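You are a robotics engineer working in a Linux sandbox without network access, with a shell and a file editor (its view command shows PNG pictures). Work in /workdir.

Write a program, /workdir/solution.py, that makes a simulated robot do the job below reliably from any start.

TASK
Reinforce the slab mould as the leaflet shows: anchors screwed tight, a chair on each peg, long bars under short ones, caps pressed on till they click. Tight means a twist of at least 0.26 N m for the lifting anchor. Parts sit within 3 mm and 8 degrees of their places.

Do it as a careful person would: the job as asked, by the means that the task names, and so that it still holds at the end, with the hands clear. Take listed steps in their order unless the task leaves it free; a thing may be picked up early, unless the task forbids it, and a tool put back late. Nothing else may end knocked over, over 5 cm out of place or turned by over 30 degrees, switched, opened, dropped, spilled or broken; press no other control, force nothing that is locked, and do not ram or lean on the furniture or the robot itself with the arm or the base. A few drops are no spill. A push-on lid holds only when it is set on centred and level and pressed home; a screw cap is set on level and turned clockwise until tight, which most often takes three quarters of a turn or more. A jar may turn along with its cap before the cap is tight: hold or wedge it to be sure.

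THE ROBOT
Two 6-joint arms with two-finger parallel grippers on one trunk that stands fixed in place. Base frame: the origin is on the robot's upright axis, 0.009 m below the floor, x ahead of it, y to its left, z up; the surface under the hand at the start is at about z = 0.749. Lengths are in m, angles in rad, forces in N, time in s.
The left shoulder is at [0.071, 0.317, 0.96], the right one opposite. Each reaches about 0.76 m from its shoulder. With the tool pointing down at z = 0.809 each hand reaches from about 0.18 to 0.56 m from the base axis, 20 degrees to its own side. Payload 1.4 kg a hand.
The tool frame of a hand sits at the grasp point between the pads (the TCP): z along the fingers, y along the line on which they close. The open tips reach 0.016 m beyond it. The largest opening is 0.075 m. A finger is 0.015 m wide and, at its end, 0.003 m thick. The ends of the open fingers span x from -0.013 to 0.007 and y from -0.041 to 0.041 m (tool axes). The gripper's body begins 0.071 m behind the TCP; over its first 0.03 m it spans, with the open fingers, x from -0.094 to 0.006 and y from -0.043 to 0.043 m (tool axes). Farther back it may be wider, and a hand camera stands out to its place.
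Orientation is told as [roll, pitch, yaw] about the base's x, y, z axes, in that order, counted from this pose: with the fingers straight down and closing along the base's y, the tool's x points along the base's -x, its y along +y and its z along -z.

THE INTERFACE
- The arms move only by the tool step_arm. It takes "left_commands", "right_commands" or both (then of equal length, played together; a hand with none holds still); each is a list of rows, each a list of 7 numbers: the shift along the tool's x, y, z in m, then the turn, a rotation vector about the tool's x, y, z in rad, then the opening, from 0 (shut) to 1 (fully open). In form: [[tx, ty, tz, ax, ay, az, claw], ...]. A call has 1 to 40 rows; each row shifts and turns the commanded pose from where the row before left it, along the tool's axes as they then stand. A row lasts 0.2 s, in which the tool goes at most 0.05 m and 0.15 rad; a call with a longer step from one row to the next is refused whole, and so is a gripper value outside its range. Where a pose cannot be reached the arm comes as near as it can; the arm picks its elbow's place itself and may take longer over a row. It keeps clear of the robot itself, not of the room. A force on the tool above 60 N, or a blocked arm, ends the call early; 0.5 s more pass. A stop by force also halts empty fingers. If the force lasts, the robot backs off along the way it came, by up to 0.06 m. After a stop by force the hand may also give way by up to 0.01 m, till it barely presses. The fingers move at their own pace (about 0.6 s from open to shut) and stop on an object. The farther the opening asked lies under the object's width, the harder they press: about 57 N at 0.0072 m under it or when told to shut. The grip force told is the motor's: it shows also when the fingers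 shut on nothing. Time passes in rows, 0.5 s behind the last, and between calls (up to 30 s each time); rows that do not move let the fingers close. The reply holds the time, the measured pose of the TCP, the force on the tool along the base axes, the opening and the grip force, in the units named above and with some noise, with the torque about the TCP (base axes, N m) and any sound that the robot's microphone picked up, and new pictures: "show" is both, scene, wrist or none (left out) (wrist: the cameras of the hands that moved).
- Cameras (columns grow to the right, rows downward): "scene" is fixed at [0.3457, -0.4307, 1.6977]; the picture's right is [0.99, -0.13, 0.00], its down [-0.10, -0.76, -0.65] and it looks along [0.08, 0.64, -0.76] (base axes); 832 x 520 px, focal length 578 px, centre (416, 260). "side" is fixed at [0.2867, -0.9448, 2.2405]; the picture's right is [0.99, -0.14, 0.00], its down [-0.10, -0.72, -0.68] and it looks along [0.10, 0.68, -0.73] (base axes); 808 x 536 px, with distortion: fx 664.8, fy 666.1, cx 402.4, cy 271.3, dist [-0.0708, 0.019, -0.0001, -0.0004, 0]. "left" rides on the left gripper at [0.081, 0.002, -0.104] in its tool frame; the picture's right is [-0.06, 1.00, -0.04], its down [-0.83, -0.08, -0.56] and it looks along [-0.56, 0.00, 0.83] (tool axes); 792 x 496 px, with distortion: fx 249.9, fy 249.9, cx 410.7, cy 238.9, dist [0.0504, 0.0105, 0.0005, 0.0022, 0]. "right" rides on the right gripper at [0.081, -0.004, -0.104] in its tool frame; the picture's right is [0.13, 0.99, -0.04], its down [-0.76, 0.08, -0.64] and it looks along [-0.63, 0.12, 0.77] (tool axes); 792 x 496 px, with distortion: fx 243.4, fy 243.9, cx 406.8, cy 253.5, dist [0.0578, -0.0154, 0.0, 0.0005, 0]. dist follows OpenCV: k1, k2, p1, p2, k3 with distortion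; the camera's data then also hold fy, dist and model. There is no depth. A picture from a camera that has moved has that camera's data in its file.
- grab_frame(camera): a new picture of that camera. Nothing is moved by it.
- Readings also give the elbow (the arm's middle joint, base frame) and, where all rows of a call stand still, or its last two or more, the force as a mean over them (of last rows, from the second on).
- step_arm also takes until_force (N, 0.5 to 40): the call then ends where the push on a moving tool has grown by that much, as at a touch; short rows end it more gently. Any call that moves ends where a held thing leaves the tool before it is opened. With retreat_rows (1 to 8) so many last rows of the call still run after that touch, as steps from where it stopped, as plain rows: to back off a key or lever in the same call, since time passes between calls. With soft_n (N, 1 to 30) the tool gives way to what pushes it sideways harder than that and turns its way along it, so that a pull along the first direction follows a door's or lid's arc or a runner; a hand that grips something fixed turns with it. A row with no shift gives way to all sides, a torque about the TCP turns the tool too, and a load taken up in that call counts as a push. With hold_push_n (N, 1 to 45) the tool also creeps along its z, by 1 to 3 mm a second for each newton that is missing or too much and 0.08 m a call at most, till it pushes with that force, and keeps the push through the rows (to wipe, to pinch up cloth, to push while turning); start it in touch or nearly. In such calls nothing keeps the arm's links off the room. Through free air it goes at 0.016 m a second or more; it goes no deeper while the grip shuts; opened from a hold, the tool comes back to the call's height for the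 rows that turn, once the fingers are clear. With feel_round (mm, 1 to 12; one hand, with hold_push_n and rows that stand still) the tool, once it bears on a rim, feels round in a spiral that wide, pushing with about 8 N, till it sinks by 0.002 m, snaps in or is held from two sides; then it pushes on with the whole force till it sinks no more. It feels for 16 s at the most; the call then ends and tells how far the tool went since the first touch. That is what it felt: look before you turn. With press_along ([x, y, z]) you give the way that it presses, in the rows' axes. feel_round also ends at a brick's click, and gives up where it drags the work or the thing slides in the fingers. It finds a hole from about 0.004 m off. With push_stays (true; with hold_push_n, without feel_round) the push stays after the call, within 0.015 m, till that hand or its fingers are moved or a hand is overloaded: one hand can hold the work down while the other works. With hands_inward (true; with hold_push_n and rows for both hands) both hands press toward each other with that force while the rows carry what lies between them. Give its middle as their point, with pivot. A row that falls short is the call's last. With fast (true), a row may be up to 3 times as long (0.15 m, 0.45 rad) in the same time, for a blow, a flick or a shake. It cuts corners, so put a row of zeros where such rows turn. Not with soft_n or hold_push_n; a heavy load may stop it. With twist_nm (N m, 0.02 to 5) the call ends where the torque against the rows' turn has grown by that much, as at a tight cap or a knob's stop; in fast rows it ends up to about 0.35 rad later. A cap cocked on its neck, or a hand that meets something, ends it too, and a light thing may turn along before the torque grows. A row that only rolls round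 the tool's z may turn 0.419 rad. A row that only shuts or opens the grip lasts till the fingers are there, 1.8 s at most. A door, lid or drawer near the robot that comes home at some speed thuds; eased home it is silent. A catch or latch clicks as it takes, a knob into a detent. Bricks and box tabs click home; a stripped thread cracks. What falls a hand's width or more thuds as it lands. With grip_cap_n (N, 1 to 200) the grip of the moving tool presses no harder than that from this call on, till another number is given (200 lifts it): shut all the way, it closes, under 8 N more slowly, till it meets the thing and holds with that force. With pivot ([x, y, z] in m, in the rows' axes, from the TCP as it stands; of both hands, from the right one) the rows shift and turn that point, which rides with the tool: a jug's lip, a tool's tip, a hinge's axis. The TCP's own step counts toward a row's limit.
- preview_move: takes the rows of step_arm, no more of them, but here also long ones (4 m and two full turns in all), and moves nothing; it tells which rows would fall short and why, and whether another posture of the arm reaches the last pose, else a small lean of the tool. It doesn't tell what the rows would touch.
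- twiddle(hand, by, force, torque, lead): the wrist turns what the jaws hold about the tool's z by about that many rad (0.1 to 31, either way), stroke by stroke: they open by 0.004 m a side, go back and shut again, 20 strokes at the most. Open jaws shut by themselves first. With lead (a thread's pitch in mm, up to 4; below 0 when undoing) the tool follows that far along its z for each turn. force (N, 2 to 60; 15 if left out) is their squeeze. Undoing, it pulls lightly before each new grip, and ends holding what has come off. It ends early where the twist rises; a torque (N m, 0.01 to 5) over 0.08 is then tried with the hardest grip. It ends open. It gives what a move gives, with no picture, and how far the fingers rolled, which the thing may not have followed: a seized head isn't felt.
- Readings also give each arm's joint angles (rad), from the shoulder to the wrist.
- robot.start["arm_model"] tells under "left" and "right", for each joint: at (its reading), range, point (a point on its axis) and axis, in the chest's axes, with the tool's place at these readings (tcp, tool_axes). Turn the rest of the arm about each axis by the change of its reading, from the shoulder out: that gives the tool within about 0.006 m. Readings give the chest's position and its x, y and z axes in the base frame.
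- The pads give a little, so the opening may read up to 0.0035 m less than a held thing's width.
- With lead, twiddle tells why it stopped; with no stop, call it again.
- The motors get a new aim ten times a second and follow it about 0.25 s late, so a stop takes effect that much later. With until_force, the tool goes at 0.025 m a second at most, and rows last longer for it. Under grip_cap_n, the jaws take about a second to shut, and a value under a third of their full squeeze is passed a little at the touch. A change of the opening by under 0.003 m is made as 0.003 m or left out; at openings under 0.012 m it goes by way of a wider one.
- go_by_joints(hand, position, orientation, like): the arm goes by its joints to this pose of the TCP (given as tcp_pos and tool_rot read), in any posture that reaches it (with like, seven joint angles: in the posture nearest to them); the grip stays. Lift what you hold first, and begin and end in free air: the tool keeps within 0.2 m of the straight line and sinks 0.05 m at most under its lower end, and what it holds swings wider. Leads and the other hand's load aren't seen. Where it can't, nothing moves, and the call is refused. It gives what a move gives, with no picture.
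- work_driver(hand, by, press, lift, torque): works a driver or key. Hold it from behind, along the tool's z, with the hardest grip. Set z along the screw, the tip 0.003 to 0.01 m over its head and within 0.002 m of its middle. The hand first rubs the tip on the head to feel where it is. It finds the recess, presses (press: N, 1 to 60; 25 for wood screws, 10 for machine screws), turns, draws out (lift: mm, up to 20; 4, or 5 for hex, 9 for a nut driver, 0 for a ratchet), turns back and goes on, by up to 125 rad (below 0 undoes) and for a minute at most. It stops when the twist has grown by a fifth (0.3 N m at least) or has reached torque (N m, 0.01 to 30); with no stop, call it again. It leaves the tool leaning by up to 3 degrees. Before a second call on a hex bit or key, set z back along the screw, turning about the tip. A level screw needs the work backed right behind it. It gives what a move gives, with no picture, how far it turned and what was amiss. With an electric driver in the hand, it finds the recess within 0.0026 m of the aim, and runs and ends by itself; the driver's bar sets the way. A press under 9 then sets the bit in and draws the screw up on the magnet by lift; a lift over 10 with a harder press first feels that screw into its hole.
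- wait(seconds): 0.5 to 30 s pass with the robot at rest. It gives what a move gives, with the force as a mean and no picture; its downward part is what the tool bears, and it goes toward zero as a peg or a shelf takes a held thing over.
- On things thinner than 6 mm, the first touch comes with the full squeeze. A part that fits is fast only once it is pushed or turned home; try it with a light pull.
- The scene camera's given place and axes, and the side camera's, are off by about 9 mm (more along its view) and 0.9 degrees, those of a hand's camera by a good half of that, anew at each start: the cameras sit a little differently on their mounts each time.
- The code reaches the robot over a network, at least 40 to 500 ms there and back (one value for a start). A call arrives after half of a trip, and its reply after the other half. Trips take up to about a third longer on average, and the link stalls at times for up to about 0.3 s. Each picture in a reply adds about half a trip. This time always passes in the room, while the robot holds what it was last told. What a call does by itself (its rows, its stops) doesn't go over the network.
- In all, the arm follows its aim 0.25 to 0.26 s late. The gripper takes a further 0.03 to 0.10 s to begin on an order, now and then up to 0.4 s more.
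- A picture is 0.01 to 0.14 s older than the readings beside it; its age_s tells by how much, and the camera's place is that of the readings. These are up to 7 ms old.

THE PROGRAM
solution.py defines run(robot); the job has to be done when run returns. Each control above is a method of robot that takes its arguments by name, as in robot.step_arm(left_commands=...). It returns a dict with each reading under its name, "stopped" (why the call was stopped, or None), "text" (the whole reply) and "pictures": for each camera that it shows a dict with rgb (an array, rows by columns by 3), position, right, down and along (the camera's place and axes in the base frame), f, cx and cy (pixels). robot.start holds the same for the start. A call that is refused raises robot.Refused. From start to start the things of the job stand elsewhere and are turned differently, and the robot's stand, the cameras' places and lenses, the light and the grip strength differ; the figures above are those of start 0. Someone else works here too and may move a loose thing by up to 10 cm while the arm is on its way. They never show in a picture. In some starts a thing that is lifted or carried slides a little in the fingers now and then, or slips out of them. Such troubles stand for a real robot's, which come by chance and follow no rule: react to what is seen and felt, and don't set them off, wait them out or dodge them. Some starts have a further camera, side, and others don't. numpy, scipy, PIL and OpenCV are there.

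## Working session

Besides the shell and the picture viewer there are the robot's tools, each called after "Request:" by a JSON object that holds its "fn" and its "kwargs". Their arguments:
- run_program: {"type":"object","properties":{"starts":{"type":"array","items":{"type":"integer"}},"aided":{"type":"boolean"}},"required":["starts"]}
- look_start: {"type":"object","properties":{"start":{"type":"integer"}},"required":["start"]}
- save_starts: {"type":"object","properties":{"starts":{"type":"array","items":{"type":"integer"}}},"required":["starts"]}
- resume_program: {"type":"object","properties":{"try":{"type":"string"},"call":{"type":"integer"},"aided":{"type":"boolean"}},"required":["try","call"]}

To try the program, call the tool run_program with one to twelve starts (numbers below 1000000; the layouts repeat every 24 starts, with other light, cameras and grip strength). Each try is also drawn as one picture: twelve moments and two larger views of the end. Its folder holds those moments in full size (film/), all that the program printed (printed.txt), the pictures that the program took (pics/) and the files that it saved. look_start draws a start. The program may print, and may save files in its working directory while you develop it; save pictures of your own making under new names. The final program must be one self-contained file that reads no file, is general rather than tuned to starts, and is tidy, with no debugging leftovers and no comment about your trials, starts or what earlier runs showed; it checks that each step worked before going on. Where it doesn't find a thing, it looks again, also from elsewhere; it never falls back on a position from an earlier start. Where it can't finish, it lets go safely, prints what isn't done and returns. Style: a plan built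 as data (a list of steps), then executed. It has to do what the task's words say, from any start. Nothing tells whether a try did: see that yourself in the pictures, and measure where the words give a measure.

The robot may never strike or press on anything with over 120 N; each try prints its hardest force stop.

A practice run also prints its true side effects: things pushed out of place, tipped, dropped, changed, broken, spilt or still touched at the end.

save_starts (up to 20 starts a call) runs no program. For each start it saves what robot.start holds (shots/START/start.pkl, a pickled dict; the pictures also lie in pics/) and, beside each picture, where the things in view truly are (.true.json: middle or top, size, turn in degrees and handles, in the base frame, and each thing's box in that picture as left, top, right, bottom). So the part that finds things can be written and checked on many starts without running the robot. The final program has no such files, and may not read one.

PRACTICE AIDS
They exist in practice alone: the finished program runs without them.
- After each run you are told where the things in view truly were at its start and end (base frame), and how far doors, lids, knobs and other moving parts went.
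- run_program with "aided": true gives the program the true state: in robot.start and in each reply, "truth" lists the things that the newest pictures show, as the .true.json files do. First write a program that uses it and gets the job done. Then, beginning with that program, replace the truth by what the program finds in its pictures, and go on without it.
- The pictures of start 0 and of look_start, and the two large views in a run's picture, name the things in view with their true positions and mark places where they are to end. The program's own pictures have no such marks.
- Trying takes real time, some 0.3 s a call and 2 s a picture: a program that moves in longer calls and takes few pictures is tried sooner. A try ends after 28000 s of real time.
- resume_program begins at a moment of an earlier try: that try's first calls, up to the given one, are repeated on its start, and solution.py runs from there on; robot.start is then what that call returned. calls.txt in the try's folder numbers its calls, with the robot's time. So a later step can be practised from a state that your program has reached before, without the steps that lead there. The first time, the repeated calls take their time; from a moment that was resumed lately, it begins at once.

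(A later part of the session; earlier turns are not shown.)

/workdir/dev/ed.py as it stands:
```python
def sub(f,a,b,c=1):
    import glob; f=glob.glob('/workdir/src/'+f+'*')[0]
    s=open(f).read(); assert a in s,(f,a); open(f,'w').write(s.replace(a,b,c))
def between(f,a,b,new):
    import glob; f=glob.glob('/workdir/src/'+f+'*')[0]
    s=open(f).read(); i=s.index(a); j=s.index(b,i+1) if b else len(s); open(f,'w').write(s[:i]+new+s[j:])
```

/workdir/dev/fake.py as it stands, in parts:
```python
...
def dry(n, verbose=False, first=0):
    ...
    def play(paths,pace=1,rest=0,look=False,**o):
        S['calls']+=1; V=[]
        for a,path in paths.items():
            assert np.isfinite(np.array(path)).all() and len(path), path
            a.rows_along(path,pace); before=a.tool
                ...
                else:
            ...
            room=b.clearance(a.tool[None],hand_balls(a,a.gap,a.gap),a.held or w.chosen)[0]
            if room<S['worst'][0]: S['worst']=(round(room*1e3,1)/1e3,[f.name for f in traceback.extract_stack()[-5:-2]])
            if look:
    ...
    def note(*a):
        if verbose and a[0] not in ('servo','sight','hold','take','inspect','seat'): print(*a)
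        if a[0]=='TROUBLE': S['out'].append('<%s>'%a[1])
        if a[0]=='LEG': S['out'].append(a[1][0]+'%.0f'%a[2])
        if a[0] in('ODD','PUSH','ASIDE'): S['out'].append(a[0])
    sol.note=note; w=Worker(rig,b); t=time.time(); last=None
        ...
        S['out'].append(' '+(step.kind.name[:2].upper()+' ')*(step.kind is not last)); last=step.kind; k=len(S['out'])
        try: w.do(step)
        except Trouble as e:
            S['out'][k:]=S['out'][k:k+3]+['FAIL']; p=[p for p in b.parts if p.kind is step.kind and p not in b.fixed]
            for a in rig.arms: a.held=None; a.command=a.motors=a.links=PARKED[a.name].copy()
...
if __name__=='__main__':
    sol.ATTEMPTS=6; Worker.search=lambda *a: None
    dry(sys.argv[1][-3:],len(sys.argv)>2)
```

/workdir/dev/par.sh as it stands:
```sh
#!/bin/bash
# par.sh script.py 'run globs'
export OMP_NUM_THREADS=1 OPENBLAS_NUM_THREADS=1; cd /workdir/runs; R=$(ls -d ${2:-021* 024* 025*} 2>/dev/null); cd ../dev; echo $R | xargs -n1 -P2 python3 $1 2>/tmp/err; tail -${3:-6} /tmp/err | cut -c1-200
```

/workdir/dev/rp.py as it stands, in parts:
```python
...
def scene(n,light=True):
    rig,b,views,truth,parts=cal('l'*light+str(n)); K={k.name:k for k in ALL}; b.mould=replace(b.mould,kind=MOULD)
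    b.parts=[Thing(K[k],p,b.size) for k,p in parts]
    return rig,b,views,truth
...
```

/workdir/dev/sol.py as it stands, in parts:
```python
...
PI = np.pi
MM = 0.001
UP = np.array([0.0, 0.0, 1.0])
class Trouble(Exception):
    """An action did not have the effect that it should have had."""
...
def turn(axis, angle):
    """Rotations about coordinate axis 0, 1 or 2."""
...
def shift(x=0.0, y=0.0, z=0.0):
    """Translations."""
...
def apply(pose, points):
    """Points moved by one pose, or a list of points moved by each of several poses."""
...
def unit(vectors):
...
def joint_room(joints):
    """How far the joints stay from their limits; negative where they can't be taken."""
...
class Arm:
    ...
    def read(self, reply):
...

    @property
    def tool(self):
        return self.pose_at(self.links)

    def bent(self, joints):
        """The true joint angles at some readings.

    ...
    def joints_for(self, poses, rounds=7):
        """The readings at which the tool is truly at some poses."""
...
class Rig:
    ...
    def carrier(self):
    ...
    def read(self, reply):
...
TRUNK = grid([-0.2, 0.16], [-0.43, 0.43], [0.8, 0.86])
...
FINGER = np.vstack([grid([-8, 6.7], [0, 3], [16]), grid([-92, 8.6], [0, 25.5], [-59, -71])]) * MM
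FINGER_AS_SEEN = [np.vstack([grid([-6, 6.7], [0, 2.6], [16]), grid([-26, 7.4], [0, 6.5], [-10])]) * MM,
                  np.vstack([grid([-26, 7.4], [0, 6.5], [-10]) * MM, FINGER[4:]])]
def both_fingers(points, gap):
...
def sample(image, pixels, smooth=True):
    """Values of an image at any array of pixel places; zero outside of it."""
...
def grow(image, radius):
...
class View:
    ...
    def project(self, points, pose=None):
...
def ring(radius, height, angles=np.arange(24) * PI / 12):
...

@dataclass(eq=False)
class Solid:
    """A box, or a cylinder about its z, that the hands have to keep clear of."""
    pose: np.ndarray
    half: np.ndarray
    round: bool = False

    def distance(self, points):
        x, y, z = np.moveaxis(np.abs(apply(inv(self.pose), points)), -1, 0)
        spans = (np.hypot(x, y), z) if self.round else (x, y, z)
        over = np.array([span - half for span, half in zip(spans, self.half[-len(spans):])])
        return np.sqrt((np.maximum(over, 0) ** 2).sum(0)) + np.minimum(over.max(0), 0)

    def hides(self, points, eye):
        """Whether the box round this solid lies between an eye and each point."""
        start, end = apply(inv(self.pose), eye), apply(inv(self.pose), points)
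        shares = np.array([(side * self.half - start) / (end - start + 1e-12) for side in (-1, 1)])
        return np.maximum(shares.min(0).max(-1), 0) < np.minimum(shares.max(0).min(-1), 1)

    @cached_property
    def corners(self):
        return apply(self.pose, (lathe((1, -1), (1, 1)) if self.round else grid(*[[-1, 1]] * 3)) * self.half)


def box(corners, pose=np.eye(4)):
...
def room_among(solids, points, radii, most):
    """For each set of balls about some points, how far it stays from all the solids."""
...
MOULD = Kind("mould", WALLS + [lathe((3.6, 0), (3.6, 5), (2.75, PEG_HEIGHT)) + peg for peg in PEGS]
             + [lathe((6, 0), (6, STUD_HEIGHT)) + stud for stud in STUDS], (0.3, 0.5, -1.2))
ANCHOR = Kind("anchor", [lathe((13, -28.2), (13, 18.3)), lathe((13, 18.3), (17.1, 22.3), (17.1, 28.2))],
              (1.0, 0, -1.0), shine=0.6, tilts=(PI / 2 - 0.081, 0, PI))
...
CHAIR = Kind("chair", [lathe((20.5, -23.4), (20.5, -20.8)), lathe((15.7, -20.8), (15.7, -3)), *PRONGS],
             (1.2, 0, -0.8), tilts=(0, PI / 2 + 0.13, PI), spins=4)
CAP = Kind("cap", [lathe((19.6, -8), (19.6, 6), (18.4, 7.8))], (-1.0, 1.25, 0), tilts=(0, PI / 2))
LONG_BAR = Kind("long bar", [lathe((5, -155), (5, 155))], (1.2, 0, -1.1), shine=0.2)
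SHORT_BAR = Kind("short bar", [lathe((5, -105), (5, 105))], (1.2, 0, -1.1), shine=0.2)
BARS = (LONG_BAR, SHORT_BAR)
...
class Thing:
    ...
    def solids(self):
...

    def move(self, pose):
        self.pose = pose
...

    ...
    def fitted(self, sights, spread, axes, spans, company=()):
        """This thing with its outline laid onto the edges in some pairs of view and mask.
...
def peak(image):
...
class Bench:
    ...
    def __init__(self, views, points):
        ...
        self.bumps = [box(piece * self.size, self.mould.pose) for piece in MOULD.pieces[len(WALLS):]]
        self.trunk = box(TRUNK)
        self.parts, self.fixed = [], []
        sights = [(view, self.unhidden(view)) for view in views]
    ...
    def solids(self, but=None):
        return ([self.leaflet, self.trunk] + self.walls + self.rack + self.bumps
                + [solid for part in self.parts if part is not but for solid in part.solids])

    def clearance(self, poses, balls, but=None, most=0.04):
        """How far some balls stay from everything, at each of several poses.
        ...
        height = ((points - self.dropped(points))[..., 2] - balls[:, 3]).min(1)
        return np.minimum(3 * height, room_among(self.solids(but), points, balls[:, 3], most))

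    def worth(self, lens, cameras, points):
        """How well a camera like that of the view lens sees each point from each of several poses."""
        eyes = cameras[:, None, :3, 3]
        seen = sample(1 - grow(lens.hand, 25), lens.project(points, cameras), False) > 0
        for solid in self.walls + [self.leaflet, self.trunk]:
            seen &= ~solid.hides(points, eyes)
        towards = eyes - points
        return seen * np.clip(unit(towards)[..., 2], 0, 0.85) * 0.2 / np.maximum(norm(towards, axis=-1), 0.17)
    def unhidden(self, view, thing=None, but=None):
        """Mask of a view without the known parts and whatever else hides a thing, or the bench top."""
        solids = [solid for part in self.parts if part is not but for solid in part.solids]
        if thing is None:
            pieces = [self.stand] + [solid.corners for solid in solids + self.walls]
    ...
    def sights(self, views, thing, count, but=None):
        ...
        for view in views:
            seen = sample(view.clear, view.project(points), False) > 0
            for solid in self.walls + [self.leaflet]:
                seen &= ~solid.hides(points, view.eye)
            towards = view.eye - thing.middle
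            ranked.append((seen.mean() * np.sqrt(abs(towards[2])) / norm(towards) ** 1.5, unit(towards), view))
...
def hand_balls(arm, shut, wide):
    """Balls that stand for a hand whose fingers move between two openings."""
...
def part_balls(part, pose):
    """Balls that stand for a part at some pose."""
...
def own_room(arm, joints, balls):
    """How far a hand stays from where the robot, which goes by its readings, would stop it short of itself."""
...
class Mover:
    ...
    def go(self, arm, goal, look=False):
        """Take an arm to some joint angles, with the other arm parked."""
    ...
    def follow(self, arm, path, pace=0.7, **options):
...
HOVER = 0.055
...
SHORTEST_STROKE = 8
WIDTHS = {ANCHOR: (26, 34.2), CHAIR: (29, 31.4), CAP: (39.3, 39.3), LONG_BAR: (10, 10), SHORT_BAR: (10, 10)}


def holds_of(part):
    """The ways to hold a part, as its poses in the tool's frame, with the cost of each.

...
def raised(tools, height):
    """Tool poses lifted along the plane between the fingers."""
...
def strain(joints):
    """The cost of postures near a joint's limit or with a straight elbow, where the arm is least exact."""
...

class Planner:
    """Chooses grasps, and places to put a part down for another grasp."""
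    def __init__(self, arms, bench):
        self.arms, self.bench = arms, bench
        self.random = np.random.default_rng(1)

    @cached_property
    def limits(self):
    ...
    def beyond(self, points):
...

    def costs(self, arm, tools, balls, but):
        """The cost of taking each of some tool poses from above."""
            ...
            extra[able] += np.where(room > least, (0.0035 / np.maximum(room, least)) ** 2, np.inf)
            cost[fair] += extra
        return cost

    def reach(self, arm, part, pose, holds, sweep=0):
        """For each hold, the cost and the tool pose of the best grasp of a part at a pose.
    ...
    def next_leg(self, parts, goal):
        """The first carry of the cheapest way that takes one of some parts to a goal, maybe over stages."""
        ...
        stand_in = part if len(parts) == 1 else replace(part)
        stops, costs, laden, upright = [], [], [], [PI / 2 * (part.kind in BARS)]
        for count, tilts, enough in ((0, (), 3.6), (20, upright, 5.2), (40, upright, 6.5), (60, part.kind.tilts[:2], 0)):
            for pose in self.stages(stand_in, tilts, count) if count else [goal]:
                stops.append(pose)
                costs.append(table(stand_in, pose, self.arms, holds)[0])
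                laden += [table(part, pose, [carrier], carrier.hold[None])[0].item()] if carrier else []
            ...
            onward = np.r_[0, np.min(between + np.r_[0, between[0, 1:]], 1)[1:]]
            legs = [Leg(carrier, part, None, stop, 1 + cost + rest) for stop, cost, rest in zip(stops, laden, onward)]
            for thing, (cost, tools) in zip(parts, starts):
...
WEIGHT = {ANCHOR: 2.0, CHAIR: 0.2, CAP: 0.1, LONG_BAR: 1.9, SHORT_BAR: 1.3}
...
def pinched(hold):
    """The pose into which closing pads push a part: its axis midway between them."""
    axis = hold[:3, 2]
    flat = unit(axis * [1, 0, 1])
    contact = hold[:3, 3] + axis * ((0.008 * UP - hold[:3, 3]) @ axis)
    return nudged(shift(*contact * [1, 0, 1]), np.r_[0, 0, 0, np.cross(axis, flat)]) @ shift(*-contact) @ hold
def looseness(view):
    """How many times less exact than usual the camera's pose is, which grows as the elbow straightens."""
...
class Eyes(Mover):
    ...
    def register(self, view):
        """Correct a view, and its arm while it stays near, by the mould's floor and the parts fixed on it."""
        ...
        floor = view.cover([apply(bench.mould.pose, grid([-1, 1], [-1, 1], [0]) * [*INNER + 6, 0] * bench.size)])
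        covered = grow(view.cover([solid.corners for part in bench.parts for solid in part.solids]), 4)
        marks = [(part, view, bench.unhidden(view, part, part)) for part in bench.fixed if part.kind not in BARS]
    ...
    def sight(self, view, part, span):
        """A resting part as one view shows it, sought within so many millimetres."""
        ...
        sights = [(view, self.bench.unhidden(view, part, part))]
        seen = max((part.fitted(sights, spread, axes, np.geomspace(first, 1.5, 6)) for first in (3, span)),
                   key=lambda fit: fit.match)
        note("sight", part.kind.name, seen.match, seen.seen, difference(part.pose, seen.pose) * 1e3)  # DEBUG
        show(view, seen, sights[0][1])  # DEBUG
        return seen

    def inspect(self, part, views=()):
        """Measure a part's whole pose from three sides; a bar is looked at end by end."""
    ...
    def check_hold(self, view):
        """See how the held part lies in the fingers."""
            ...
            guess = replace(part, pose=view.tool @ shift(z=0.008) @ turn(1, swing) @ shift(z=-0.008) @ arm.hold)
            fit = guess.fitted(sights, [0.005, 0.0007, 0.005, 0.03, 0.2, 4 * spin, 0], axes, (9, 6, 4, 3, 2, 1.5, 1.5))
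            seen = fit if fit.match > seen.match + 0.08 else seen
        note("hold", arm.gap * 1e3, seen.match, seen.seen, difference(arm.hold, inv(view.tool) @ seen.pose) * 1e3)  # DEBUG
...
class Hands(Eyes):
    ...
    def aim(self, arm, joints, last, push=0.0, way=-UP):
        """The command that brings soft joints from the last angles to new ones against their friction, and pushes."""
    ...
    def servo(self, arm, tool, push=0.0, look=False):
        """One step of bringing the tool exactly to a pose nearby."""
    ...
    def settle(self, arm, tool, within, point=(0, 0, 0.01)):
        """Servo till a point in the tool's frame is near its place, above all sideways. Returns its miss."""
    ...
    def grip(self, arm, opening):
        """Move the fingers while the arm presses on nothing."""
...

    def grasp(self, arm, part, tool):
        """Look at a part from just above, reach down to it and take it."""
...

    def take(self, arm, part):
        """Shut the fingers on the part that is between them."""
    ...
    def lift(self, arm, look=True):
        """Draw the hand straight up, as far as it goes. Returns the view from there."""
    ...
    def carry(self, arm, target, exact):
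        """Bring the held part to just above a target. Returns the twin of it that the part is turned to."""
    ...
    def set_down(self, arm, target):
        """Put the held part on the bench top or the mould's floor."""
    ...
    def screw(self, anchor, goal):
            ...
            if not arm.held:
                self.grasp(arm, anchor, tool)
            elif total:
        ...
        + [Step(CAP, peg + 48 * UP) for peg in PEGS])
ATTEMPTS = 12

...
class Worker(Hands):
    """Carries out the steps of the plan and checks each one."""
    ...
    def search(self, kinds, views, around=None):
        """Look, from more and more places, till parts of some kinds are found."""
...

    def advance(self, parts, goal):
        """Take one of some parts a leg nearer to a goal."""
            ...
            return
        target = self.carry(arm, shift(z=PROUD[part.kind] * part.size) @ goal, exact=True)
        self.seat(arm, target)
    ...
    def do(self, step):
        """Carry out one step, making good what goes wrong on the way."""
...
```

```bash
cd /workdir/dev; python3 - <<'E'
from ed import *
# --- things
sub('s5','''    def move(self, pose):''','''    @property
    def top(self):
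        above = self.middle + np.outer(np.arange(0, 0.04, 0.0005), UP)
        return above[np.min([solid.distance(above) for solid in self.solids], 0) < 0.0002][-1]

    def move(self, pose):''')
sub('s6',"0.17)\n\n\n","0.17)\n\n")
sub('s6','''        seen = sample(1 - grow(lens.hand, 25), lens.project(points, cameras), False) > 0
        for solid in self.walls + [self.leaflet, self.trunk]:
            seen &= ~solid.hides(points, eyes)
''','''        seen = sample(1 - grow(lens.hand, 25), lens.project(points, cameras), False) * ~self.hides(points, eyes)
''')
sub('s6','''            seen = sample(view.clear, view.project(points), False) > 0
            for solid in self.walls + [self.leaflet]:
                seen &= ~solid.hides(points, view.eye)
''','''            seen = sample(view.clear, view.project(points), False) * ~self.hides(points, view.eye)
''')
sub('s6','''    def worth(self''','''    def hides(self, points, eyes):
        return np.any([solid.hides(points, eyes) for solid in self.tall], 0)

    def worth(self''')
sub('s6','''        self.trunk = box(TRUNK)
''','''        self.tall = self.walls + [self.leaflet, box(TRUNK)]
''')
sub('s6','''        return ([self.leaflet, self.trunk] + self.walls + self.rack + self.bumps
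                + [solid for part in self.parts if part is not but for solid in part.solids])
''','''        return [solid for part in self.parts if part is not but for solid in part.solids]
''')
sub('s6','''        return np.minimum(3 * height, room_among(self.solids(but), points, balls[:, 3], most))''','''        solids = self.tall + self.rack + self.bumps + self.solids(but)
        return np.minimum(3 * height, room_among(solids, points, balls[:, 3], most))''')
sub('s6','''        solids = [solid for part in self.parts if part is not but for solid in part.solids]
        if thing''','''        solids = self.solids(but)
        if thing''')
sub('s8b',"[solid.corners for part in bench.parts for solid in part.solids]","[solid.corners for solid in bench.solids()]")
s=open('rp.py').read(); s=s.replace("b.mould=replace(b.mould,kind=MOULD)\n    b.parts","b.mould=replace(b.mould,kind=MOULD); b.tall=b.walls+[b.leaflet,box(TRUNK)]\n    b.parts"); open('rp.py','w').write(s)

# --- planning
sub('s8a','''SHORT_BAR: (10, 10)}
''','''SHORT_BAR: (10, 10)}
SPANS = {ANCHOR: (-28, 28), CHAIR: (-20, 21), CAP: (-8, 6.5), LONG_BAR: (-50, 50), SHORT_BAR: (-50, 50)}
DRAG_GAPS = {ANCHOR: 0, CHAIR: 0.011, CAP: 0, LONG_BAR: 0, SHORT_BAR: 0}
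LONGEST_DRAG = 0.09
''')
between('s8a','@dataclass\nclass Leg','class Planner','''@dataclass
class Touch:
    """How a hand is to be laid to a part, at what cost, and how far it is to drag the part if it can't lift it."""
    arm: Arm
    part: Thing
    tool: np.ndarray
    cost: float
    opening: float = None
    drag: np.ndarray = None


@dataclass
class Leg:
    """One carry on a part's way: its grasp, where the part is put, and the cost of the whole way."""
    grasp: Touch
    target: np.ndarray
    cost: float


def cheapest(options):
    return min(options, key=lambda option: option.cost)


''')
sub('s8a',"default_rng(1)\n","default_rng(1)\n        self.failed = []\n")
sub('s8a','''    def costs(self''','''    def misgiving(self, tools):
        """The extra cost of tool poses like those at which a grasp has failed."""
        return sum(1.5 * (norm((tools - failed) * [1, 1, 1, 12], axis=(-2, -1)) < 0.6) for failed in self.failed)

    def costs(self''')
sub('s8a','''            cost[fair] += extra
        return cost
''','''            cost[fair] += extra
        return cost + self.misgiving(tools)
''')
between('s8a','            legs = [Leg(carrier',None,'''            legs = [Leg(None, stop, 1 + cost + rest) for stop, cost, rest in zip(stops, laden, onward)]
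            for thing, (cost, tools) in zip(parts, starts):
                total = 1 + cost + own + costs + onward[:, None, None]
                stop, arm, hold = peak(-total)
                legs.append(Leg(Touch(self.arms[arm], thing, tools[arm, hold], cost[arm, hold]), stops[stop], total.min()))
            if cheapest(legs).cost < enough or starts and min(cost.min() for cost, _ in starts) == np.inf:
                break
        return cheapest(legs)

    def judge(self, arm, part, opening, choices):
        """Tool poses and costs of grasps given by spin, pitch and lean, and by their place on the part.

        The bite is how far the part's axis lies within the pads. A grasp that lacks room costs 9 or more.
        """
        spin, pitch, lean, along, inset, aside = choices.T
        low, high = np.array(SPANS[part.kind]) * part.size
        line, balls = np.linspace(low, high, 60), hand_balls(arm, opening, opening)
        square = shift(inset, aside, along) @ turn(1, PI - pitch) @ shift(z=-0.008)
        tools = part.pose @ turn(2, spin) @ shift(z=along) @ turn(0, lean) @ shift(z=-along) @ square
        x, _, z = np.moveaxis(apply(inv(square), np.outer(line, UP)) - FINGER[0, 2] * UP, -1, 0)
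        within = np.min([FINGER[2, 0] - x, -z, 0.8 * (x + FINGER[2, 0]) - 0.6 * z], 0)
        bite = np.minimum(within, np.minimum(line - low, high - line)).max(1)
        fair = (bite > MM) & (np.abs(lean) < 0.4) & (tools[:, 2, 2] < -0.4)
        cost = np.where(fair, (0.003 / np.maximum(bite, MM)) ** 2 + 3 * np.abs(lean) + self.misgiving(tools), np.inf)
        cost += 0.7 * self.bench.hides(part.middle, (raised(tools, HOVER) @ arm.mount)[:, :3, 3])
        room = np.ones(len(cost))
        for height in (0, 0.015, 0.035, HOVER):
            fair = np.flatnonzero(cost < np.inf)
            poses = raised(tools[fair], height)
            joints = arm.joints_for(poses, rounds=2)
            cost[fair] += strain(joints) / 4
            able = cost[fair] < np.inf
            room[fair[able]] = np.min([room[fair[able]], self.bench.clearance(poses[able], balls, most=0.008),
                                       own_room(arm, joints[able], balls)], 0)
        return tools, cost + (0.003 / np.maximum(room, MM)) ** 2 + 3000 * np.maximum(MM - room, 0)

    def awkward_grasps(self, part):
        """Grasps for a part that none of the usual holds fits, bred from random ones."""
        narrow, wide = np.array(WIDTHS[part.kind]) * part.size
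        bounds = np.array([PI, PI, 0.4, SPANS[part.kind][1] * part.size + 0.008, 0.012, 0.003])
        for arm, opening in itertools.product(self.arms, (narrow + 0.008, wide + 0.011)):
            choices = self.random.uniform(-bounds, bounds, (20000, 6))
            for spread in np.outer(0.78 ** np.arange(10), [0.2, 0.12, 0.1, 0.004, 0.003, 0.002]):
                tools, cost = self.judge(arm, part, opening, choices)
                best = choices[np.argsort(cost)[:np.clip((cost < np.inf).sum(), 1, 30)]]
                choices = np.vstack([best, self.random.normal(self.random.choice(best, 300), spread)])
            yield Touch(arm, part, tools[cost.argmin()], cost.min(), opening)

    def ways_out(self, part):
        """For each direction in which a part can slide, the best shift that way and its cost."""
        bench, balls, (holds, own) = self.bench, part_balls(part, np.eye(4)), holds_of(part)
        lengths = np.arange(1, 21) * 0.015
        for way in ring(1, 0, np.arange(16) * PI / 8) @ bench.ground[:3, :3].T:
            poses = shift(*np.outer(way, np.r_[0, lengths])) @ part.pose
            room = bench.clearance(shift(z=0.003) @ poses, balls, part)
            free = np.cumprod((room[1:] > min(room[0], 0.003) - MM) & (self.beyond(poses[1:, :3, 3]) < 0.035))
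            options = []
            for k in filter(free.item, (0, 1, 3, 5, 8, 11, 15, 19)):
                spot = poses[k + 1, :3, 3]
                cramped = max(0.07 - min(solid.distance(spot + 0.04 * UP) for solid in bench.tall), 0)
                far = max(min(norm((spot - arm.base[:3, 3])[:2]) for arm in self.arms) - 0.58, 0)
                grasp = min((self.reach(arm, part, poses[k + 1], holds)[0] + own).min() for arm in self.arms)
                options.append((min(grasp, 6) + 20 * (cramped + far) + 9 * lengths[k], lengths[k]))
                if grasp < 1.5:
                    break
            if options:
                yield way * min(options)[1], min(options)[0]

    def drags(self, part):
        """Ways to drag a part toward a better place with the fingertips pressed on its top."""
        ways, opening, count = list(self.ways_out(part)), DRAG_GAPS[part.kind], 6000
        azimuth, tilt, roll = self.random.uniform([-PI, 0, -PI], [PI, 1.15, PI], (count, 3)).T
        offsets = self.random.uniform(-0.01, 0.01, (count, 3)) * [1, 1, 0]
        if abs(part.axis[2]) < 0.5:
            offsets = 1.5 * np.outer(offsets[:, 0], part.axis)
        turns = turn(2, azimuth) @ turn(1, PI - tilt) @ turn(2, roll)
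        tips = apply(turns, np.vstack(both_fingers(FINGER_AS_SEEN[0][:4], opening)))
        weights = np.exp(-tips[..., 2:] / MM)
        tools = shift(*(part.top + offsets - (tips * weights).sum(1) / weights.sum(1)).T) @ turns
        for arm in self.arms:
            balls = hand_balls(arm, opening, opening)
            first = self.costs(arm, tools, balls, part) + 100 * norm(offsets, axis=1)
            first += 0.7 * self.bench.hides(part.middle, (raised(tools, HOVER) @ arm.mount)[:, :3, 3])
            best = np.argsort(first)[:120]
            for way, rest in ways:
                stroke = way * min(1, LONGEST_DRAG / norm(way))
                along = shift(*np.outer(stroke, np.linspace(0.25, 1, 4)))[:, None] @ tools[best]
                cost = first[best] + self.costs(arm, along, balls, part).max(0)
                yield Touch(arm, part, tools[best[cost.argmin()]], cost.min() / 2 + rest, opening, stroke)

    def last_resort(self, part):
        """The best way to get at a part that lies badly: an awkward grasp, or else a drag."""
        grasp = cheapest(self.awkward_grasps(part))
        if grasp.cost < 2.5:
            return grasp
        return cheapest([replace(grasp, cost=1.5 * grasp.cost if grasp.cost < 9 else np.inf), *self.drags(part)])


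''')
sub('s8a','''        stops, costs, laden, upright = [], [], [], [PI / 2 * (part.kind in BARS)]
        for count, tilts, enough in ((0, (), 3.6), (20, upright, 5.2), (40, upright, 6.5), (60, part.kind.tilts[:2], 0)):
''','''        stops, costs, laden, upright = [], [], [], [PI / 2 * (part.kind in BARS)]
        rounds = [(0, (), 3.6), (20, upright, 5.2), (40, upright, 6.5), (60, part.kind.tilts[:2], np.inf)]
        rounds += [(30, [np.arccos(-carrier.hold[2, 2])], 0)] if carrier else []
        for count, tilts, enough in rounds:
''')

# --- hands
between('s8b','    def grasp(self','    def take(','''    def approach(self, touch):
        """Look at a part from just above and reach down to it. Returns the tool's pose for the part as seen."""
        arm, part, tool = touch.arm, touch.part, touch.tool
        on_part = inv(part.pose) @ tool
        for hidden in (False, True):
            arm.opening = self.planner.opening(arm, part, tool) if touch.opening is None else touch.opening
            view = self.register(self.go(arm, arm.joints_for(raised(tool, HOVER)), look=True)[0])
            seen = part if hidden else self.sight(view, part, 12)
            if hidden or seen.match > 0.5 and seen.seen > 70:
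                break
            self.inspect(part)
        part.move(seen.pose)
        if norm((part.pose @ on_part - tool)[:3, 3]) > 0.004 * (1 + looseness(view)):
            raise Trouble(f"the {part.kind.name} has moved")
        self.planner.failed.append(tool)
        for height in (0.045, 0.03, 0.016, 0.006):
            view = self.servo(arm, raised(part.pose @ on_part, height), look=height == 0.016 and arm.links[2] < 0.9)
            seen = view and self.sight(view, part, 6)
            if seen and seen.match > 0.6 and seen.seen > 70:
                part.move(seen.pose)
            if height == 0.016 and touch.cost > 1:
                self.settle(arm, raised(part.pose @ on_part, height), 0.001)
        return part.pose @ on_part

    def grasp(self, touch):
        if norm(self.settle(touch.arm, self.approach(touch), 0.0015)) > 0.004:
            raise Trouble(f"the fingers don't get round the {touch.part.kind.name}")
        self.take(touch.arm, touch.part)
        self.planner.failed.pop()

    def drag(self, touch):
        """Slide a part over the bench with the fingertips pressed on its top."""
        arm, part, tool = touch.arm, touch.part, self.approach(touch)
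        push = 3.5 + WEIGHT[part.kind]
        self.settle(arm, raised(tool, 0.002), 0.0015)
        self.servo(arm, tool, push)
        joints = arm.joints_for(shift(*np.outer(touch.drag, np.linspace(0, 1, 8))) @ tool)
        joints = joints[joint_room(joints) > -0.03]
        way = 0.4 * unit(touch.drag) - UP
        self.follow(arm, [self.aim(arm, b, a, push, way) for a, b in zip([joints[0], *joints], joints)], pace=0.2)
        note("drag", touch.drag * 1e3, (arm.tool - tool)[:3, 3] * 1e3)  # DEBUG
        part.move(shift(*touch.drag) @ part.pose)
        self.grip(arm, 0)
        if arm.gap > 0.002:
            self.grip(arm, arm.gap + 0.005)
        self.lift(arm, look=False)

''')
sub('s8b',"self.grasp(arm, anchor, tool)","self.grasp(Touch(arm, anchor, tool, 0))")
between('s8b','        seen = max((part.fitted(sights, spread, axes, np.geomspace(first','        note("sight"','''        seen = max((part.fitted(sights, spread, axes, np.geomspace(first, 1.5, 6)) for first in (3, span)),
                   key=lambda fit: fit.match)
        for offset in ring(0.8 * span * MM, 0)[::4] if seen.match < 0.7 else []:
            fit = replace(part, pose=shift(*offset) @ part.pose).fitted(sights, spread, axes, np.geomspace(5, 1.5, 6))
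            seen = fit if fit.match > seen.match + 0.05 else seen
''')
sub('s8b',"seen = fit if fit.match > seen.match + 0.08 else seen","seen = fit if fit.match > seen.match + 0.08 + 0.1 * abs(swing) and fit.seen > 60 else seen")
sub('s8b',"[0.005, 0.0007, 0.005, 0.03, 0.2, 4 * spin, 0]","[0.005, 0.002, 0.005, 0.1, 0.2, 4 * spin, 0]")
sub('s8b','''    """The pose into which closing pads push a part: its axis midway between them."""
    axis = hold[:3, 2]
    flat = unit(axis * [1, 0, 1])
''','''    """The pose into which closing pads push a part: its axis midway between them, and in line if it nearly was."""
    axis = hold[:3, 2]
    flat = unit(axis * [1, abs(axis[1]) > 0.15, 1])
''')

# --- job
between('s9','    def advance(','        target = self.carry(arm, shift','''    def fetch(self, touch):
        """Pick a part up, or drag it and see where it has got to."""
        part = self.chosen = touch.part
        if touch.drag is None:
            self.grasp(touch)
            self.check_hold(self.lift(touch.arm))
        else:
            self.drag(touch)
            self.bench.parts.remove(part)
            self.search([part.kind], [], part.middle)

    def advance(self, parts, goal):
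        """Take one of some parts a leg nearer to a goal."""
        leg = self.planner.next_leg(parts, goal)
        note("LEG", (leg.grasp.arm if leg.grasp else self.rig.carrier).name, leg.cost, leg.target is goal, leg.grasp and leg.grasp.part.middle, leg.target[:3, 3])  # DEBUG
        if leg.cost == np.inf:
            for touch in map(self.planner.last_resort, parts if leg.grasp else []):
                note("ODD" if touch.drag is None else "PUSH", touch.cost, touch.arm.name, touch.part.middle, touch.arm.joints_for(touch.tool), touch.drag)  # DEBUG
                if touch.cost < np.inf:
                    self.fetch(touch)
                    return
            raise Trouble(f"no way was found to move a {parts[0].kind.name}")
        if leg.grasp:
            self.fetch(leg.grasp)
        arm, part = self.rig.carrier, self.rig.carrier.held
        if leg.target is not goal:
            self.set_down(arm, leg.target)
            return
''')
sub('s9',"ATTEMPTS = 12","ATTEMPTS = 16")
s=open('fake.py').read()
s=s.replace("if a[0] in('ODD','PUSH','ASIDE'): S['out'].append(a[0])","if a[0] in('ODD','PUSH','ASIDE'): S['out'].append(a[0]+'%.1f'%a[1])")
s=s.replace("sol.ATTEMPTS=6; Worker.search=lambda *a: None","sol.ATTEMPTS=10; Worker.search=lambda s,*a: s.chosen not in s.bench.parts and s.bench.parts.append(s.chosen)")
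s=s.replace("a[1][0]+'%.0f'%a[2])","a[1][0]+'%.0f'%a[2] if a[2]<99 else '')")
open('fake.py','w').write(s)
E
cd ..; ./build.sh; cd dev; time ./par.sh fake.py | sort
```

```text
Still running in the background as job /tmp/bash_jobs.1000/2d3bb02a68e1 (pid 9381).
```

```bash
cat /tmp/bash_jobs.1000/2d3bb02a68e1/std*| cut -c1-420
```

```text
real	10m54.145s
user	20m36.318s
sys	0m8.893s
240  AN r3l1 l5r3l1 CH l1 l2 l2 l4 ODD0.6l3l1 ODD1.0l3l1 LO l2 l3 SH l1 l2 l2 CA l2 l2 l2 l2 l3 FAIL | calls 518 looks 152 (np.float64(0.0005), ['set_down', 'let_go', 'grip']) 29 s
241  AN r6r5r1 r5r4l1 CH r2 r1 r2 r1 r2 r3 LO l3 l2 SH l2 l1 l2 CA r2 r2 r3 r2 r3 PUSH3.4ODD1.1r2 | calls 561 looks 153 (np.float64(-0.0015), ['set_down', 'let_go', 'grip']) 60 s
242  AN r3r1 ODDinf<no way was found to move a anchor>FAIL CH l2 r2 r3 r1 r3r1 l4 LO l3 PUSH1.9l3 SH l2 l2 l3 CA r3 r2 r4 r2 r4 ODD1.4r2 | calls 505 looks 142 (np.float64(0.0019), ['fetch', 'drag', 'grip']) 79 s
243  AN r6r4l1 ODD0.8r3l1 CH l2 r1 r3 r2 r2 PUSH5.9PUSH3.6ODD1.3l4r3 LO l2 l2 SH l1 l1 l2 CA r2 r2 l3 r2 r2 r3 | calls 581 looks 153 (np.float64(-0.0044), ['grasp', 'take', 'grip']) 66 s
244  AN r4r1 r4r2 CH r2 r1 r2 r1 r1 r2 LO ODD0.5<the long bar is not where it was>ODD0.5l5r3 FAIL SH ODD0.5l3r2<no free way was found for the hand>r2 l15 l12 CA r2 r2 r3 r2 r2 r2 | calls 555 looks 148 (np.float64(0.002), ['grasp', 'settle', 'servo']) 74 s
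245  AN r3r1 r4r1 CH r1 r1 r2 r2 l3 r3 LO l3 l2 SH l2 l1 l2 CA r2 r2 r2 r2 r3 r4 | calls 520 looks 144 (np.float64(0.004), ['advance', 'seat', 'servo']) 20 s
246  AN r6l1 r7r4l1 CH l2 r2 r3l2 r2 r2 r3l1 LO l3 l3 SH l1 l1 l2 CA l2 l2 l2 l2 r2 r3l2 | calls 581 looks 163 (np.float64(-0.0001), ['grasp', 'settle', 'servo']) 32 s
247  AN r4l1 l4r3l1 CH l1 l2 l2 l3 l3 PUSH1.5l2 LO l3 l3 SH l2 l2 l2 CA l2 l2 l2 l2 r3 l4 | calls 532 looks 153 (np.float64(0.0032), ['grasp', 'settle', 'servo']) 34 s
248  AN ODD2.2FAIL ODD1.4l4l3l1 CH r2 r1 r2 r1 r1 r5r2 LO l3 l2 SH l2 l1 l2 CA r2 r2 r3 r2 r2 r4 | calls 493 looks 143 (np.float64(0.0038), ['seat', 'settle', 'servo']) 86 s
249  AN r4r1 ODD0.8r4r3r1 CH r1 r1 r2 r2 r2 r2 LO r2 r2 SH r1 r2 r2 CA r2 r2 r2 r2 r2 r3 | calls 513 looks 152 (np.float64(0.0040999999999999995), ['advance', 'seat', 'servo']) 24 s
250  AN r4l1 r5l1 CH l1 r1 r2 r2 r3 r3 LO l3 l3 SH l1 l1 l2 CA r2 r2 r3 r2 PUSH2.2r3FAIL r4<no free way was found for the hand>r4FAIL | calls 473 looks 128 (np.float64(0.0007), ['set_down', 'let_go', 'grip']) 54 s
251  AN r5r4l2 r5r4l2 CH l2 l2 l2 r2 r2 l2 LO l3 PUSH2.9FAIL SH l1 l2 ODD1.5l2l1 CA l2 l2 l3 r3 r2 r3l2 | calls 582 looks 160 (np.float64(0.0027), ['advance', 'set_down', 'servo']) 127 s
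252  AN r7r5l1 ODD0.7r7r4l1 CH r2 r2 l3 r2 ODD2.4r2 ODD6.2l3l2 LO l2 l2 SH l1 l1 l2 CA l2 r2 l2 r2 r2 r4l2 | calls 590 looks 162 (np.float64(-0.0008), ['grasp', 'take', 'grip']) 46 s
253  AN PUSH3.6l5l1 ODD1.8l6r4l2 CH l1 l1 l2 l3 r2 r3l1 LO l2 l2 SH l1 l1 l2 CA l2 l2 l2 l2 r2 r6l2 | calls 572 looks 166 (np.float64(0.0012), ['grasp', 'approach', 'servo']) 37 s
254  AN ODD0.3r6r5r1 r8r6r3 CH r2 r1 l2 r2 r3 ODD0.7r3l1 LO l2 l2 SH l1 l1 l2 CA l2 r2 r3l2 r2 r2 ODD2.2r3l2 | calls 650 looks 170 (np.float64(0.0022), ['grasp', 'take', 'grip']) 48 s
255  AN l6l3l1 l14l4l1 CH l1 l2 l2 l1 r1 r3l1 LO l2 l2 SH l1 l1 l2 CA l2 l2 l2 ODD0.7r2 ODD0.9l2 PUSH1.6l4 | calls 561 looks 159 (np.float64(-0.004200000000000001), ['set_down', 'let_go', 'grip']) 50 s
256  AN l4l1 l6l3l1 CH l1 l1 l2 l1 l2 l2 LO l2 l2 SH l1 l1 l2 CA l2 l2 l2 l2 l3 l3 | calls 519 looks 154 (np.float64(0.0040999999999999995), ['advance', 'seat', 'servo']) 23 s
257  AN l3l1 r5l2 CH l2 r2 l2 r2 r2 r5l2 LO l3 l3 SH l2 l2 l2 CA l2 r2 l3 r2 r2 l3 | calls 542 looks 152 (np.float64(0.001), ['grasp', 'settle', 'servo']) 18 s
258  AN r5l4l1 r5r4l1 CH l2 l2 l3 r2 PUSH5.2r4r1 PUSH4.4r3l1 LO l3 ODD2.0l5l3 SH l1 l2 ODD2.3l8r6l3 CA l2 r3 l3 r3 r3 r5l2 | calls 677 looks 181 (np.float64(-0.0023), ['set_down', 'let_go', 'grip']) 63 s
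259  AN l3l1 r3l1 CH l1 l2 l2 l2 r2 r5l1 LO l2 l2 SH l1 l1 l2 CA l2 l2 l2 r4 ODD1.7r3l2 PUSH4.2PUSH2.3l2 | calls 564 looks 157 (np.float64(-0.0009), ['set_down', 'let_go', 'grip']) 56 s
260  AN r4r2 ODD0.4FAIL CH l2 r2 r3l2 r2 ODDinfPUSH11.4PUSH7.4PUSH3.1r3 ODDinf<no way was found to move a chair>FAIL LO l4 l3 SH l2 l2 l2 CA l2 r2 l2 r2 r2 ODD1.4r4l2 | calls 551 looks 153 (np.float64(-0.0005), ['set_down', 'let_go', 'grip']) 140 s
261  AN r3r1 PUSH3.9ODD0.6r4r4r3l2 CH r2 r2 l2 r1 r1 r3 LO l4 l5 SH l2 l2 ODD2.0l2 CA l3 r2 l3 r2 r2 r3 | calls 582 looks 159 (np.float64(0.0009), ['grasp', 'take', 'grip']) 34 s
262  AN l4l1 l4r3l1 CH l1 l1 l1 l2 l3 l4l1 LO l2 l3 SH l1 l2 l2 CA l2 l2 l2 l2 r3 PUSH4.0r4l2 | calls 564 looks 159 (np.float64(0.0003), ['advance', 'set_down', 'servo']) 30 s
263  AN r3r1 r8r4r1 CH r1 r1 r1 r1 r2 r2 LO r2 r3 SH r1 r1 r2 CA r2 r2 r2 r2 r2 r3 | calls 510 looks 151 (np.float64(-0.0019), ['grasp', 'settle', 'servo']) 21 s
```

```bash
cd /workdir/dev; python3 - <<'E'
s=open('fake.py').read()
s=s.replace("        try: w.do(step)\n","        try:\n            if step.kind.name[:2].upper() not in os.environ.get('ONLY','ANCHLOSHCA'): raise Trouble()\n            w.do(step)\n")
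s=s.replace("S['out'][k:]=S['out'][k:k+3]+['FAIL']","S['out'][k:]=S['out'][k:k+7]+['FAIL']*(len(S['out'])>k)")
s=s.replace("S['worst']=(round(room*1e3,1)/1e3,[f.name for f in traceback.extract_stack()[-5:-2]])","S['worst']=(round(float(room),4),' '.join([(a.held or w.chosen).kind.name]+[f.name for f in traceback.extract_stack()[-5:-2]]))")
s=s.replace("'inspect','seat')","'inspect','seat','stroke','SITS','press','SNAPPED')")
open('fake.py','w').write(s)
E
export OMP_NUM_THREADS=1 OPENBLAS_NUM_THREADS=1; (ONLY=AN python3 fake.py 248 v | head -8;  ONLY=AN python3 fake.py 260 v | head -8 ) > /tmp/a & (ONLY=LOSH python3 fake.py 244 v | head -24; ONLY=CA python3 fake.py 250 v | head -12; ONLY=LO python3 fake.py 251 v | head -12) > /tmp/b; wait; cut -c1-200 /tmp/a /tmp/b
```

```text
LEG left inf True [0.6289 0.0028 0.755 ] [ 0.4424 -0.0561  0.7893]
ODD 2.153056713160389 left [0.6289 0.0028 0.755 ] [-0.4967  1.3     0.7066  0.322   0.1851 -0.4535] None
LEG left inf True None [ 0.4424 -0.0561  0.7893]
TROUBLE no way was found to move a anchor
LEG left inf True None [ 0.4424 -0.0561  0.7893]
TROUBLE no way was found to move a anchor
LEG left inf True None [ 0.4424 -0.0561  0.7893]
TROUBLE no way was found to move a anchor
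LEG right 4.088499596947236 False [0.3074 0.1058 0.7604] [ 0.5629 -0.3096  0.7743]
LEG right 1.9566417754345462 True [ 0.5629 -0.3096  0.7743] [0.4831 0.0474 0.7967]
LEG left inf True [0.2839 0.041  0.7604] [0.5131 0.161  0.7967]
ODD 0.37334134265679086 left [0.2839 0.041  0.7604] [-0.9617  0.417   2.2488  0.2907 -0.083   1.8642] None
LEG left inf True None [0.5131 0.161  0.7967]
TROUBLE no way was found to move a anchor
LEG left inf True None [0.5131 0.161  0.7967]
TROUBLE no way was found to move a anchor
LEG left inf True [0.6875 0.0833 0.7691] [ 0.5855 -0.1941  0.7962]
ODD 0.47610955207147 left [0.6875 0.0833 0.7691] [-0.3626  1.1884  0.8981  0.3695  0.0835  0.2171] None
LEG left 4.959071142866042 False None [ 0.3658 -0.2792  0.871 ]
LEG right 3.1729152661373443 True [ 0.3658 -0.2792  0.871 ] [ 0.5855 -0.1941  0.7962]
TROUBLE no free way was found for the hand
LEG right 3.1729152661373443 True [ 0.3658 -0.2792  0.871 ] [ 0.5855 -0.1941  0.7962]
TROUBLE no free way was found for the hand
LEG right 3.1729152661373443 True [ 0.3658 -0.2792  0.871 ] [ 0.5855 -0.1941  0.7962]
LEG left inf True [0.6639 0.0478 0.7683] [ 0.478  -0.1255  0.7962]
ODD 0.5000041695301838 left [0.6639 0.0478 0.7683] [-0.3369  1.1658  0.9288  0.3829 -0.2059  0.0335] None
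LEG left 3.795567399637105 False None [ 0.4012 -0.3254  0.8542]
LEG right 2.000256269385985 True [ 0.4012 -0.3254  0.8542] [ 0.478  -0.1255  0.7962]
LEG left inf True [0.7562 0.1905 0.7693] [ 0.4688 -0.2584  0.8069]
ODD 0.46139986773401565 left [0.7562 0.1905 0.7693] [-0.1529  1.3185  0.7826  0.1245 -0.0879  0.4349] None
TROUBLE the short bar is not where it was
LEG left inf True [0.7102 0.119  0.7693] [ 0.4688 -0.2584  0.8069]
ODD 0.5637135887903355 left [0.7102 0.119  0.7693] [-0.2157  1.1593  1.0068  0.1791 -0.2153  0.1814] None
LEG left 3.6236227499425118 False None [ 0.3734 -0.3571  0.8311]
LEG right 1.4585931739238307 True [ 0.3734 -0.3571  0.8311] [ 0.4688 -0.2584  0.8069]
LEG left 13.907643391960493 True [0.7332 0.1547 0.7694] [ 0.5318 -0.1598  0.8069]
244  AN   CH       LO ODD0.5l5r3<no free way was found for the hand>r3<no free way was found for the hand>r3 ODD0.5l4r2 SH ODD0.5<the short bar is not where it was>ODD0.6l4r1 l14  CA       | calls 144
LEG right 2.327966363546434 True [ 0.3023 -0.296   0.7445] [0.4614 0.0729 0.8043]
LEG right 1.7877721192790488 True [ 0.3395 -0.1812  0.7445] [ 0.4616 -0.0348  0.8043]
LEG right 3.0262863972685823 True [ 0.4039 -0.1928  0.7445] [0.4612 0.1805 0.8043]
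LEG right 2.317503843153604 True [ 0.2096 -0.1432  0.7445] [0.3439 0.0726 0.8043]
LEG left inf True [ 0.2108 -0.036   0.7445] [ 0.3442 -0.0351  0.8043]
PUSH 5.629758530176351 left [ 0.2108 -0.036   0.7445] [-1.1702  0.8227  1.5178  0.8495 -0.0288  0.2597] [ 0.0346 -0.0831  0.    ]
TROUBLE no free way was found for the hand
LEG left inf True [ 0.2108 -0.036   0.7445] [ 0.3442 -0.0351  0.8043]
PUSH 5.9332171809268 right [ 0.2108 -0.036   0.7445] [ 0.9326  0.3666  2.3439  0.1582  0.4494 -0.6907] [ 0.0346 -0.0831  0.    ]
TROUBLE no free way was found for the hand
LEG left inf True [ 0.2108 -0.036   0.7445] [ 0.3442 -0.0351  0.8043]
PUSH 6.938177781638565 left [ 0.2108 -0.036   0.7445] [-1.0906  0.655   1.8038  0.5551 -0.2373  0.4349] [ 0.    -0.015 -0.   ]
LEG left 3.4563812942545047 True [0.4584 0.4298 0.765 ] [0.4948 0.1513 0.7895]
LEG left inf True [0.391  0.352  0.7504] [0.3817 0.1573 0.7895]
PUSH 2.9152239663800263 left [0.391  0.352  0.7504] [ 0.3439  0.7118  1.8065  0.7096 -0.2461 -0.4448] [0.0566 0.02   0.    ]
drag [56.5773 19.9753  0.    ] [56.5773 19.9753  0.    ]
LEG left inf True [0.4475 0.372  0.7504] [0.3817 0.1573 0.7895]
ODD 1.4938557007841635 left [0.4475 0.372  0.7504] [0.1609 0.8208 1.5561 0.735  0.0128 0.2055] None
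LEG left 8.551695345022114 False None [ 0.4371 -0.1438  0.7528]
TROUBLE the left hand can't reach its pose
LEG left 4.592633204715267 False None [ 0.4166 -0.1224  0.7528]
LEG left 2.721062259021121 True [ 0.4166 -0.1224  0.7528] [0.3817 0.1573 0.7895]
251  AN   CH       LO l3 PUSH2.9ODD1.5l9<the left hand can't reach its pose>l5l3 SH    CA       | calls 71 looks 20 (-0.003, 'long bar set_down let_go grip') 22 s
```

```bash
cd /workdir/dev; cat > t43.py <<'E'
from rp import *
def hard(n,kind,loc):
    rig,b,views,truth=scene(n); p=min([p for p in b.parts if p.kind is kind],key=lambda p:norm((apply(inv(b.ground),p.middle)/b.size)[:2]-loc)); return rig,b,p,Planner(rig.arms,b)
if __name__=='__main__':
  for n,kind,loc in ((242,ANCHOR,(178,-113)),(260,CHAIR,(159,-4)),(260,CHAIR,(160,-77))):
    rig,b,p,pl=hard(n,kind,loc); print(n,'axis',b.ground[:3,:3].T@p.axis,[(q.kind.name,(b.ground[:3,:3].T@(q.middle-p.middle)*1e3).round()) for q in b.parts if 0<norm(q.middle-p.middle)<.13])
    print([((b.ground[:3,:3].T@w*1e3).round()[:2].tolist(),round(float(c),1)) for w,c in pl.ways_out(p)])
    for g in (0,.011):
      r=np.random.default_rng(0); count=60000
      azimuth, tilt, roll = r.uniform([-PI, 0, -PI], [PI, 1.15, PI], (count, 3)).T
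      offsets = r.uniform(-0.014, 0.014, (count, 3)) * [1, 1, 0]
      turns = turn(2, azimuth) @ turn(1, PI - tilt) @ turn(2, roll)
      tips = apply(turns, np.vstack(both_fingers(FINGER_AS_SEEN[0][:4], g))); weights = np.exp(-tips[..., 2:] / MM)
      tools = shift(*(p.top + offsets - (tips * weights).sum(1) / weights.sum(1)).T) @ turns
      for a in rig.arms:
        q=a.joints_for(tools); ok=np.flatnonzero(strain(q)<np.inf); B=hand_balls(a,g,g)
        c=b.clearance(tools[ok],B,p); c2=b.clearance(raised(tools[ok],HOVER),B,p); k=c.argmax(); j=ok[k]
        print(g,a.name,len(ok),(c>.0015).sum(),(pl.costs(a,tools,B,p)<np.inf).sum(),c[k].round(4),c2[k].round(4),q[j].round(2),tilt[j].round(2),(b.ground[:3,:3].T@offsets[j]*1e3).round())
E
python3 t43.py
```

```text
242 axis [-0.7945 -0.6019  0.0809] [('cap', array([ 29., -75.,  -7.]))]
[([15.0, -0.0], 7.8), ([14.0, 6.0], 7.8), ([11.0, 11.0], 7.9), ([6.0, 14.0], 7.9), ([0.0, 15.0], 7.9), ([-0.0, -15.0], 7.7), ([6.0, -14.0], 7.7), ([11.0, -11.0], 7.7), ([14.0, -6.0], 7.8)]
0 left 3316 5 4 0.0058 0.0336 [-0.47  1.46  0.34  0.59 -0.03 -0.5 ] 0.77 [14. 10. -0.]
0 right 5528 1 0 0.0017 0.0334 [0.2  1.41 0.56 0.43 0.71 0.24] 1.0 [ 11. -10.  -0.]
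0.011 left 3155 4 4 0.0055 0.0328 [-0.42  1.46  0.38  0.54 -0.22 -0.67] 0.81 [10. 10. -0.]
0.011 right 5365 2 1 0.0029 0.04 [ 0.22  1.48  0.33  0.7   0.69 -0.14] 0.93 [ 11. -14.  -0.]
260 axis [ 0. -0.  1.] [('chair', array([  1., -78.,  -0.]))]
[([15.0, -0.0], 8.5), ([14.0, 6.0], 8.5), ([11.0, 11.0], 8.4), ([6.0, 14.0], 8.4), ([0.0, 15.0], 8.4), ([-0.0, -15.0], 8.5), ([6.0, -14.0], 8.5), ([11.0, -11.0], 8.5), ([14.0, -6.0], 8.5)]
0 left 4711 0 0 -0.0024 0.0343 [-0.34  1.29  0.55  0.55 -0.11 -0.02] 0.71 [ 9. 13. -0.]
0 right 1927 0 0 -0.0034 0.0247 [0.41 1.5  0.32 0.45 0.28 0.84] 0.92 [ 8. -1. -0.]
0.011 left 4528 0 0 -0.0026 0.0342 [-0.35  1.29  0.55  0.55 -0.11 -0.02] 0.71 [ 9. 13. -0.]
0.011 right 1803 0 0 -0.0032 0.0341 [0.41 1.35 0.63 0.24 0.25 0.61] 0.98 [  8. -11.  -0.]
260 axis [ 0. -0.  1.] [('chair', array([-1., 78.,  0.]))]
[([15.0, -0.0], 8.3), ([14.0, 6.0], 8.4), ([11.0, 11.0], 8.5), ([6.0, 14.0], 8.6), ([0.0, 15.0], 8.6), ([-0.0, -180.0], 2.0), ([52.0, -125.0], 2.5), ([64.0, -64.0], 4.0), ([55.0, -23.0], 5.0)]
0 left 3810 0 0 -0.0027 0.0334 [-0.54  1.34  0.51  0.44  0.03  0.19] 0.81 [ 16. -10.  -0.]
0 right 4574 20 18 0.0104 0.0306 [0.28 1.42 0.41 0.6  0.47 0.68] 0.84 [10.  8. -0.]
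0.011 left 3641 0 0 -0.003 0.0331 [-0.53  1.35  0.47  0.47  0.02  0.2 ] 0.81 [ 16. -10.  -0.]
0.011 right 4409 18 17 0.0116 0.0345 [0.29 1.43 0.38 0.62 0.47 0.68] 0.84 [10.  8. -0.]
```

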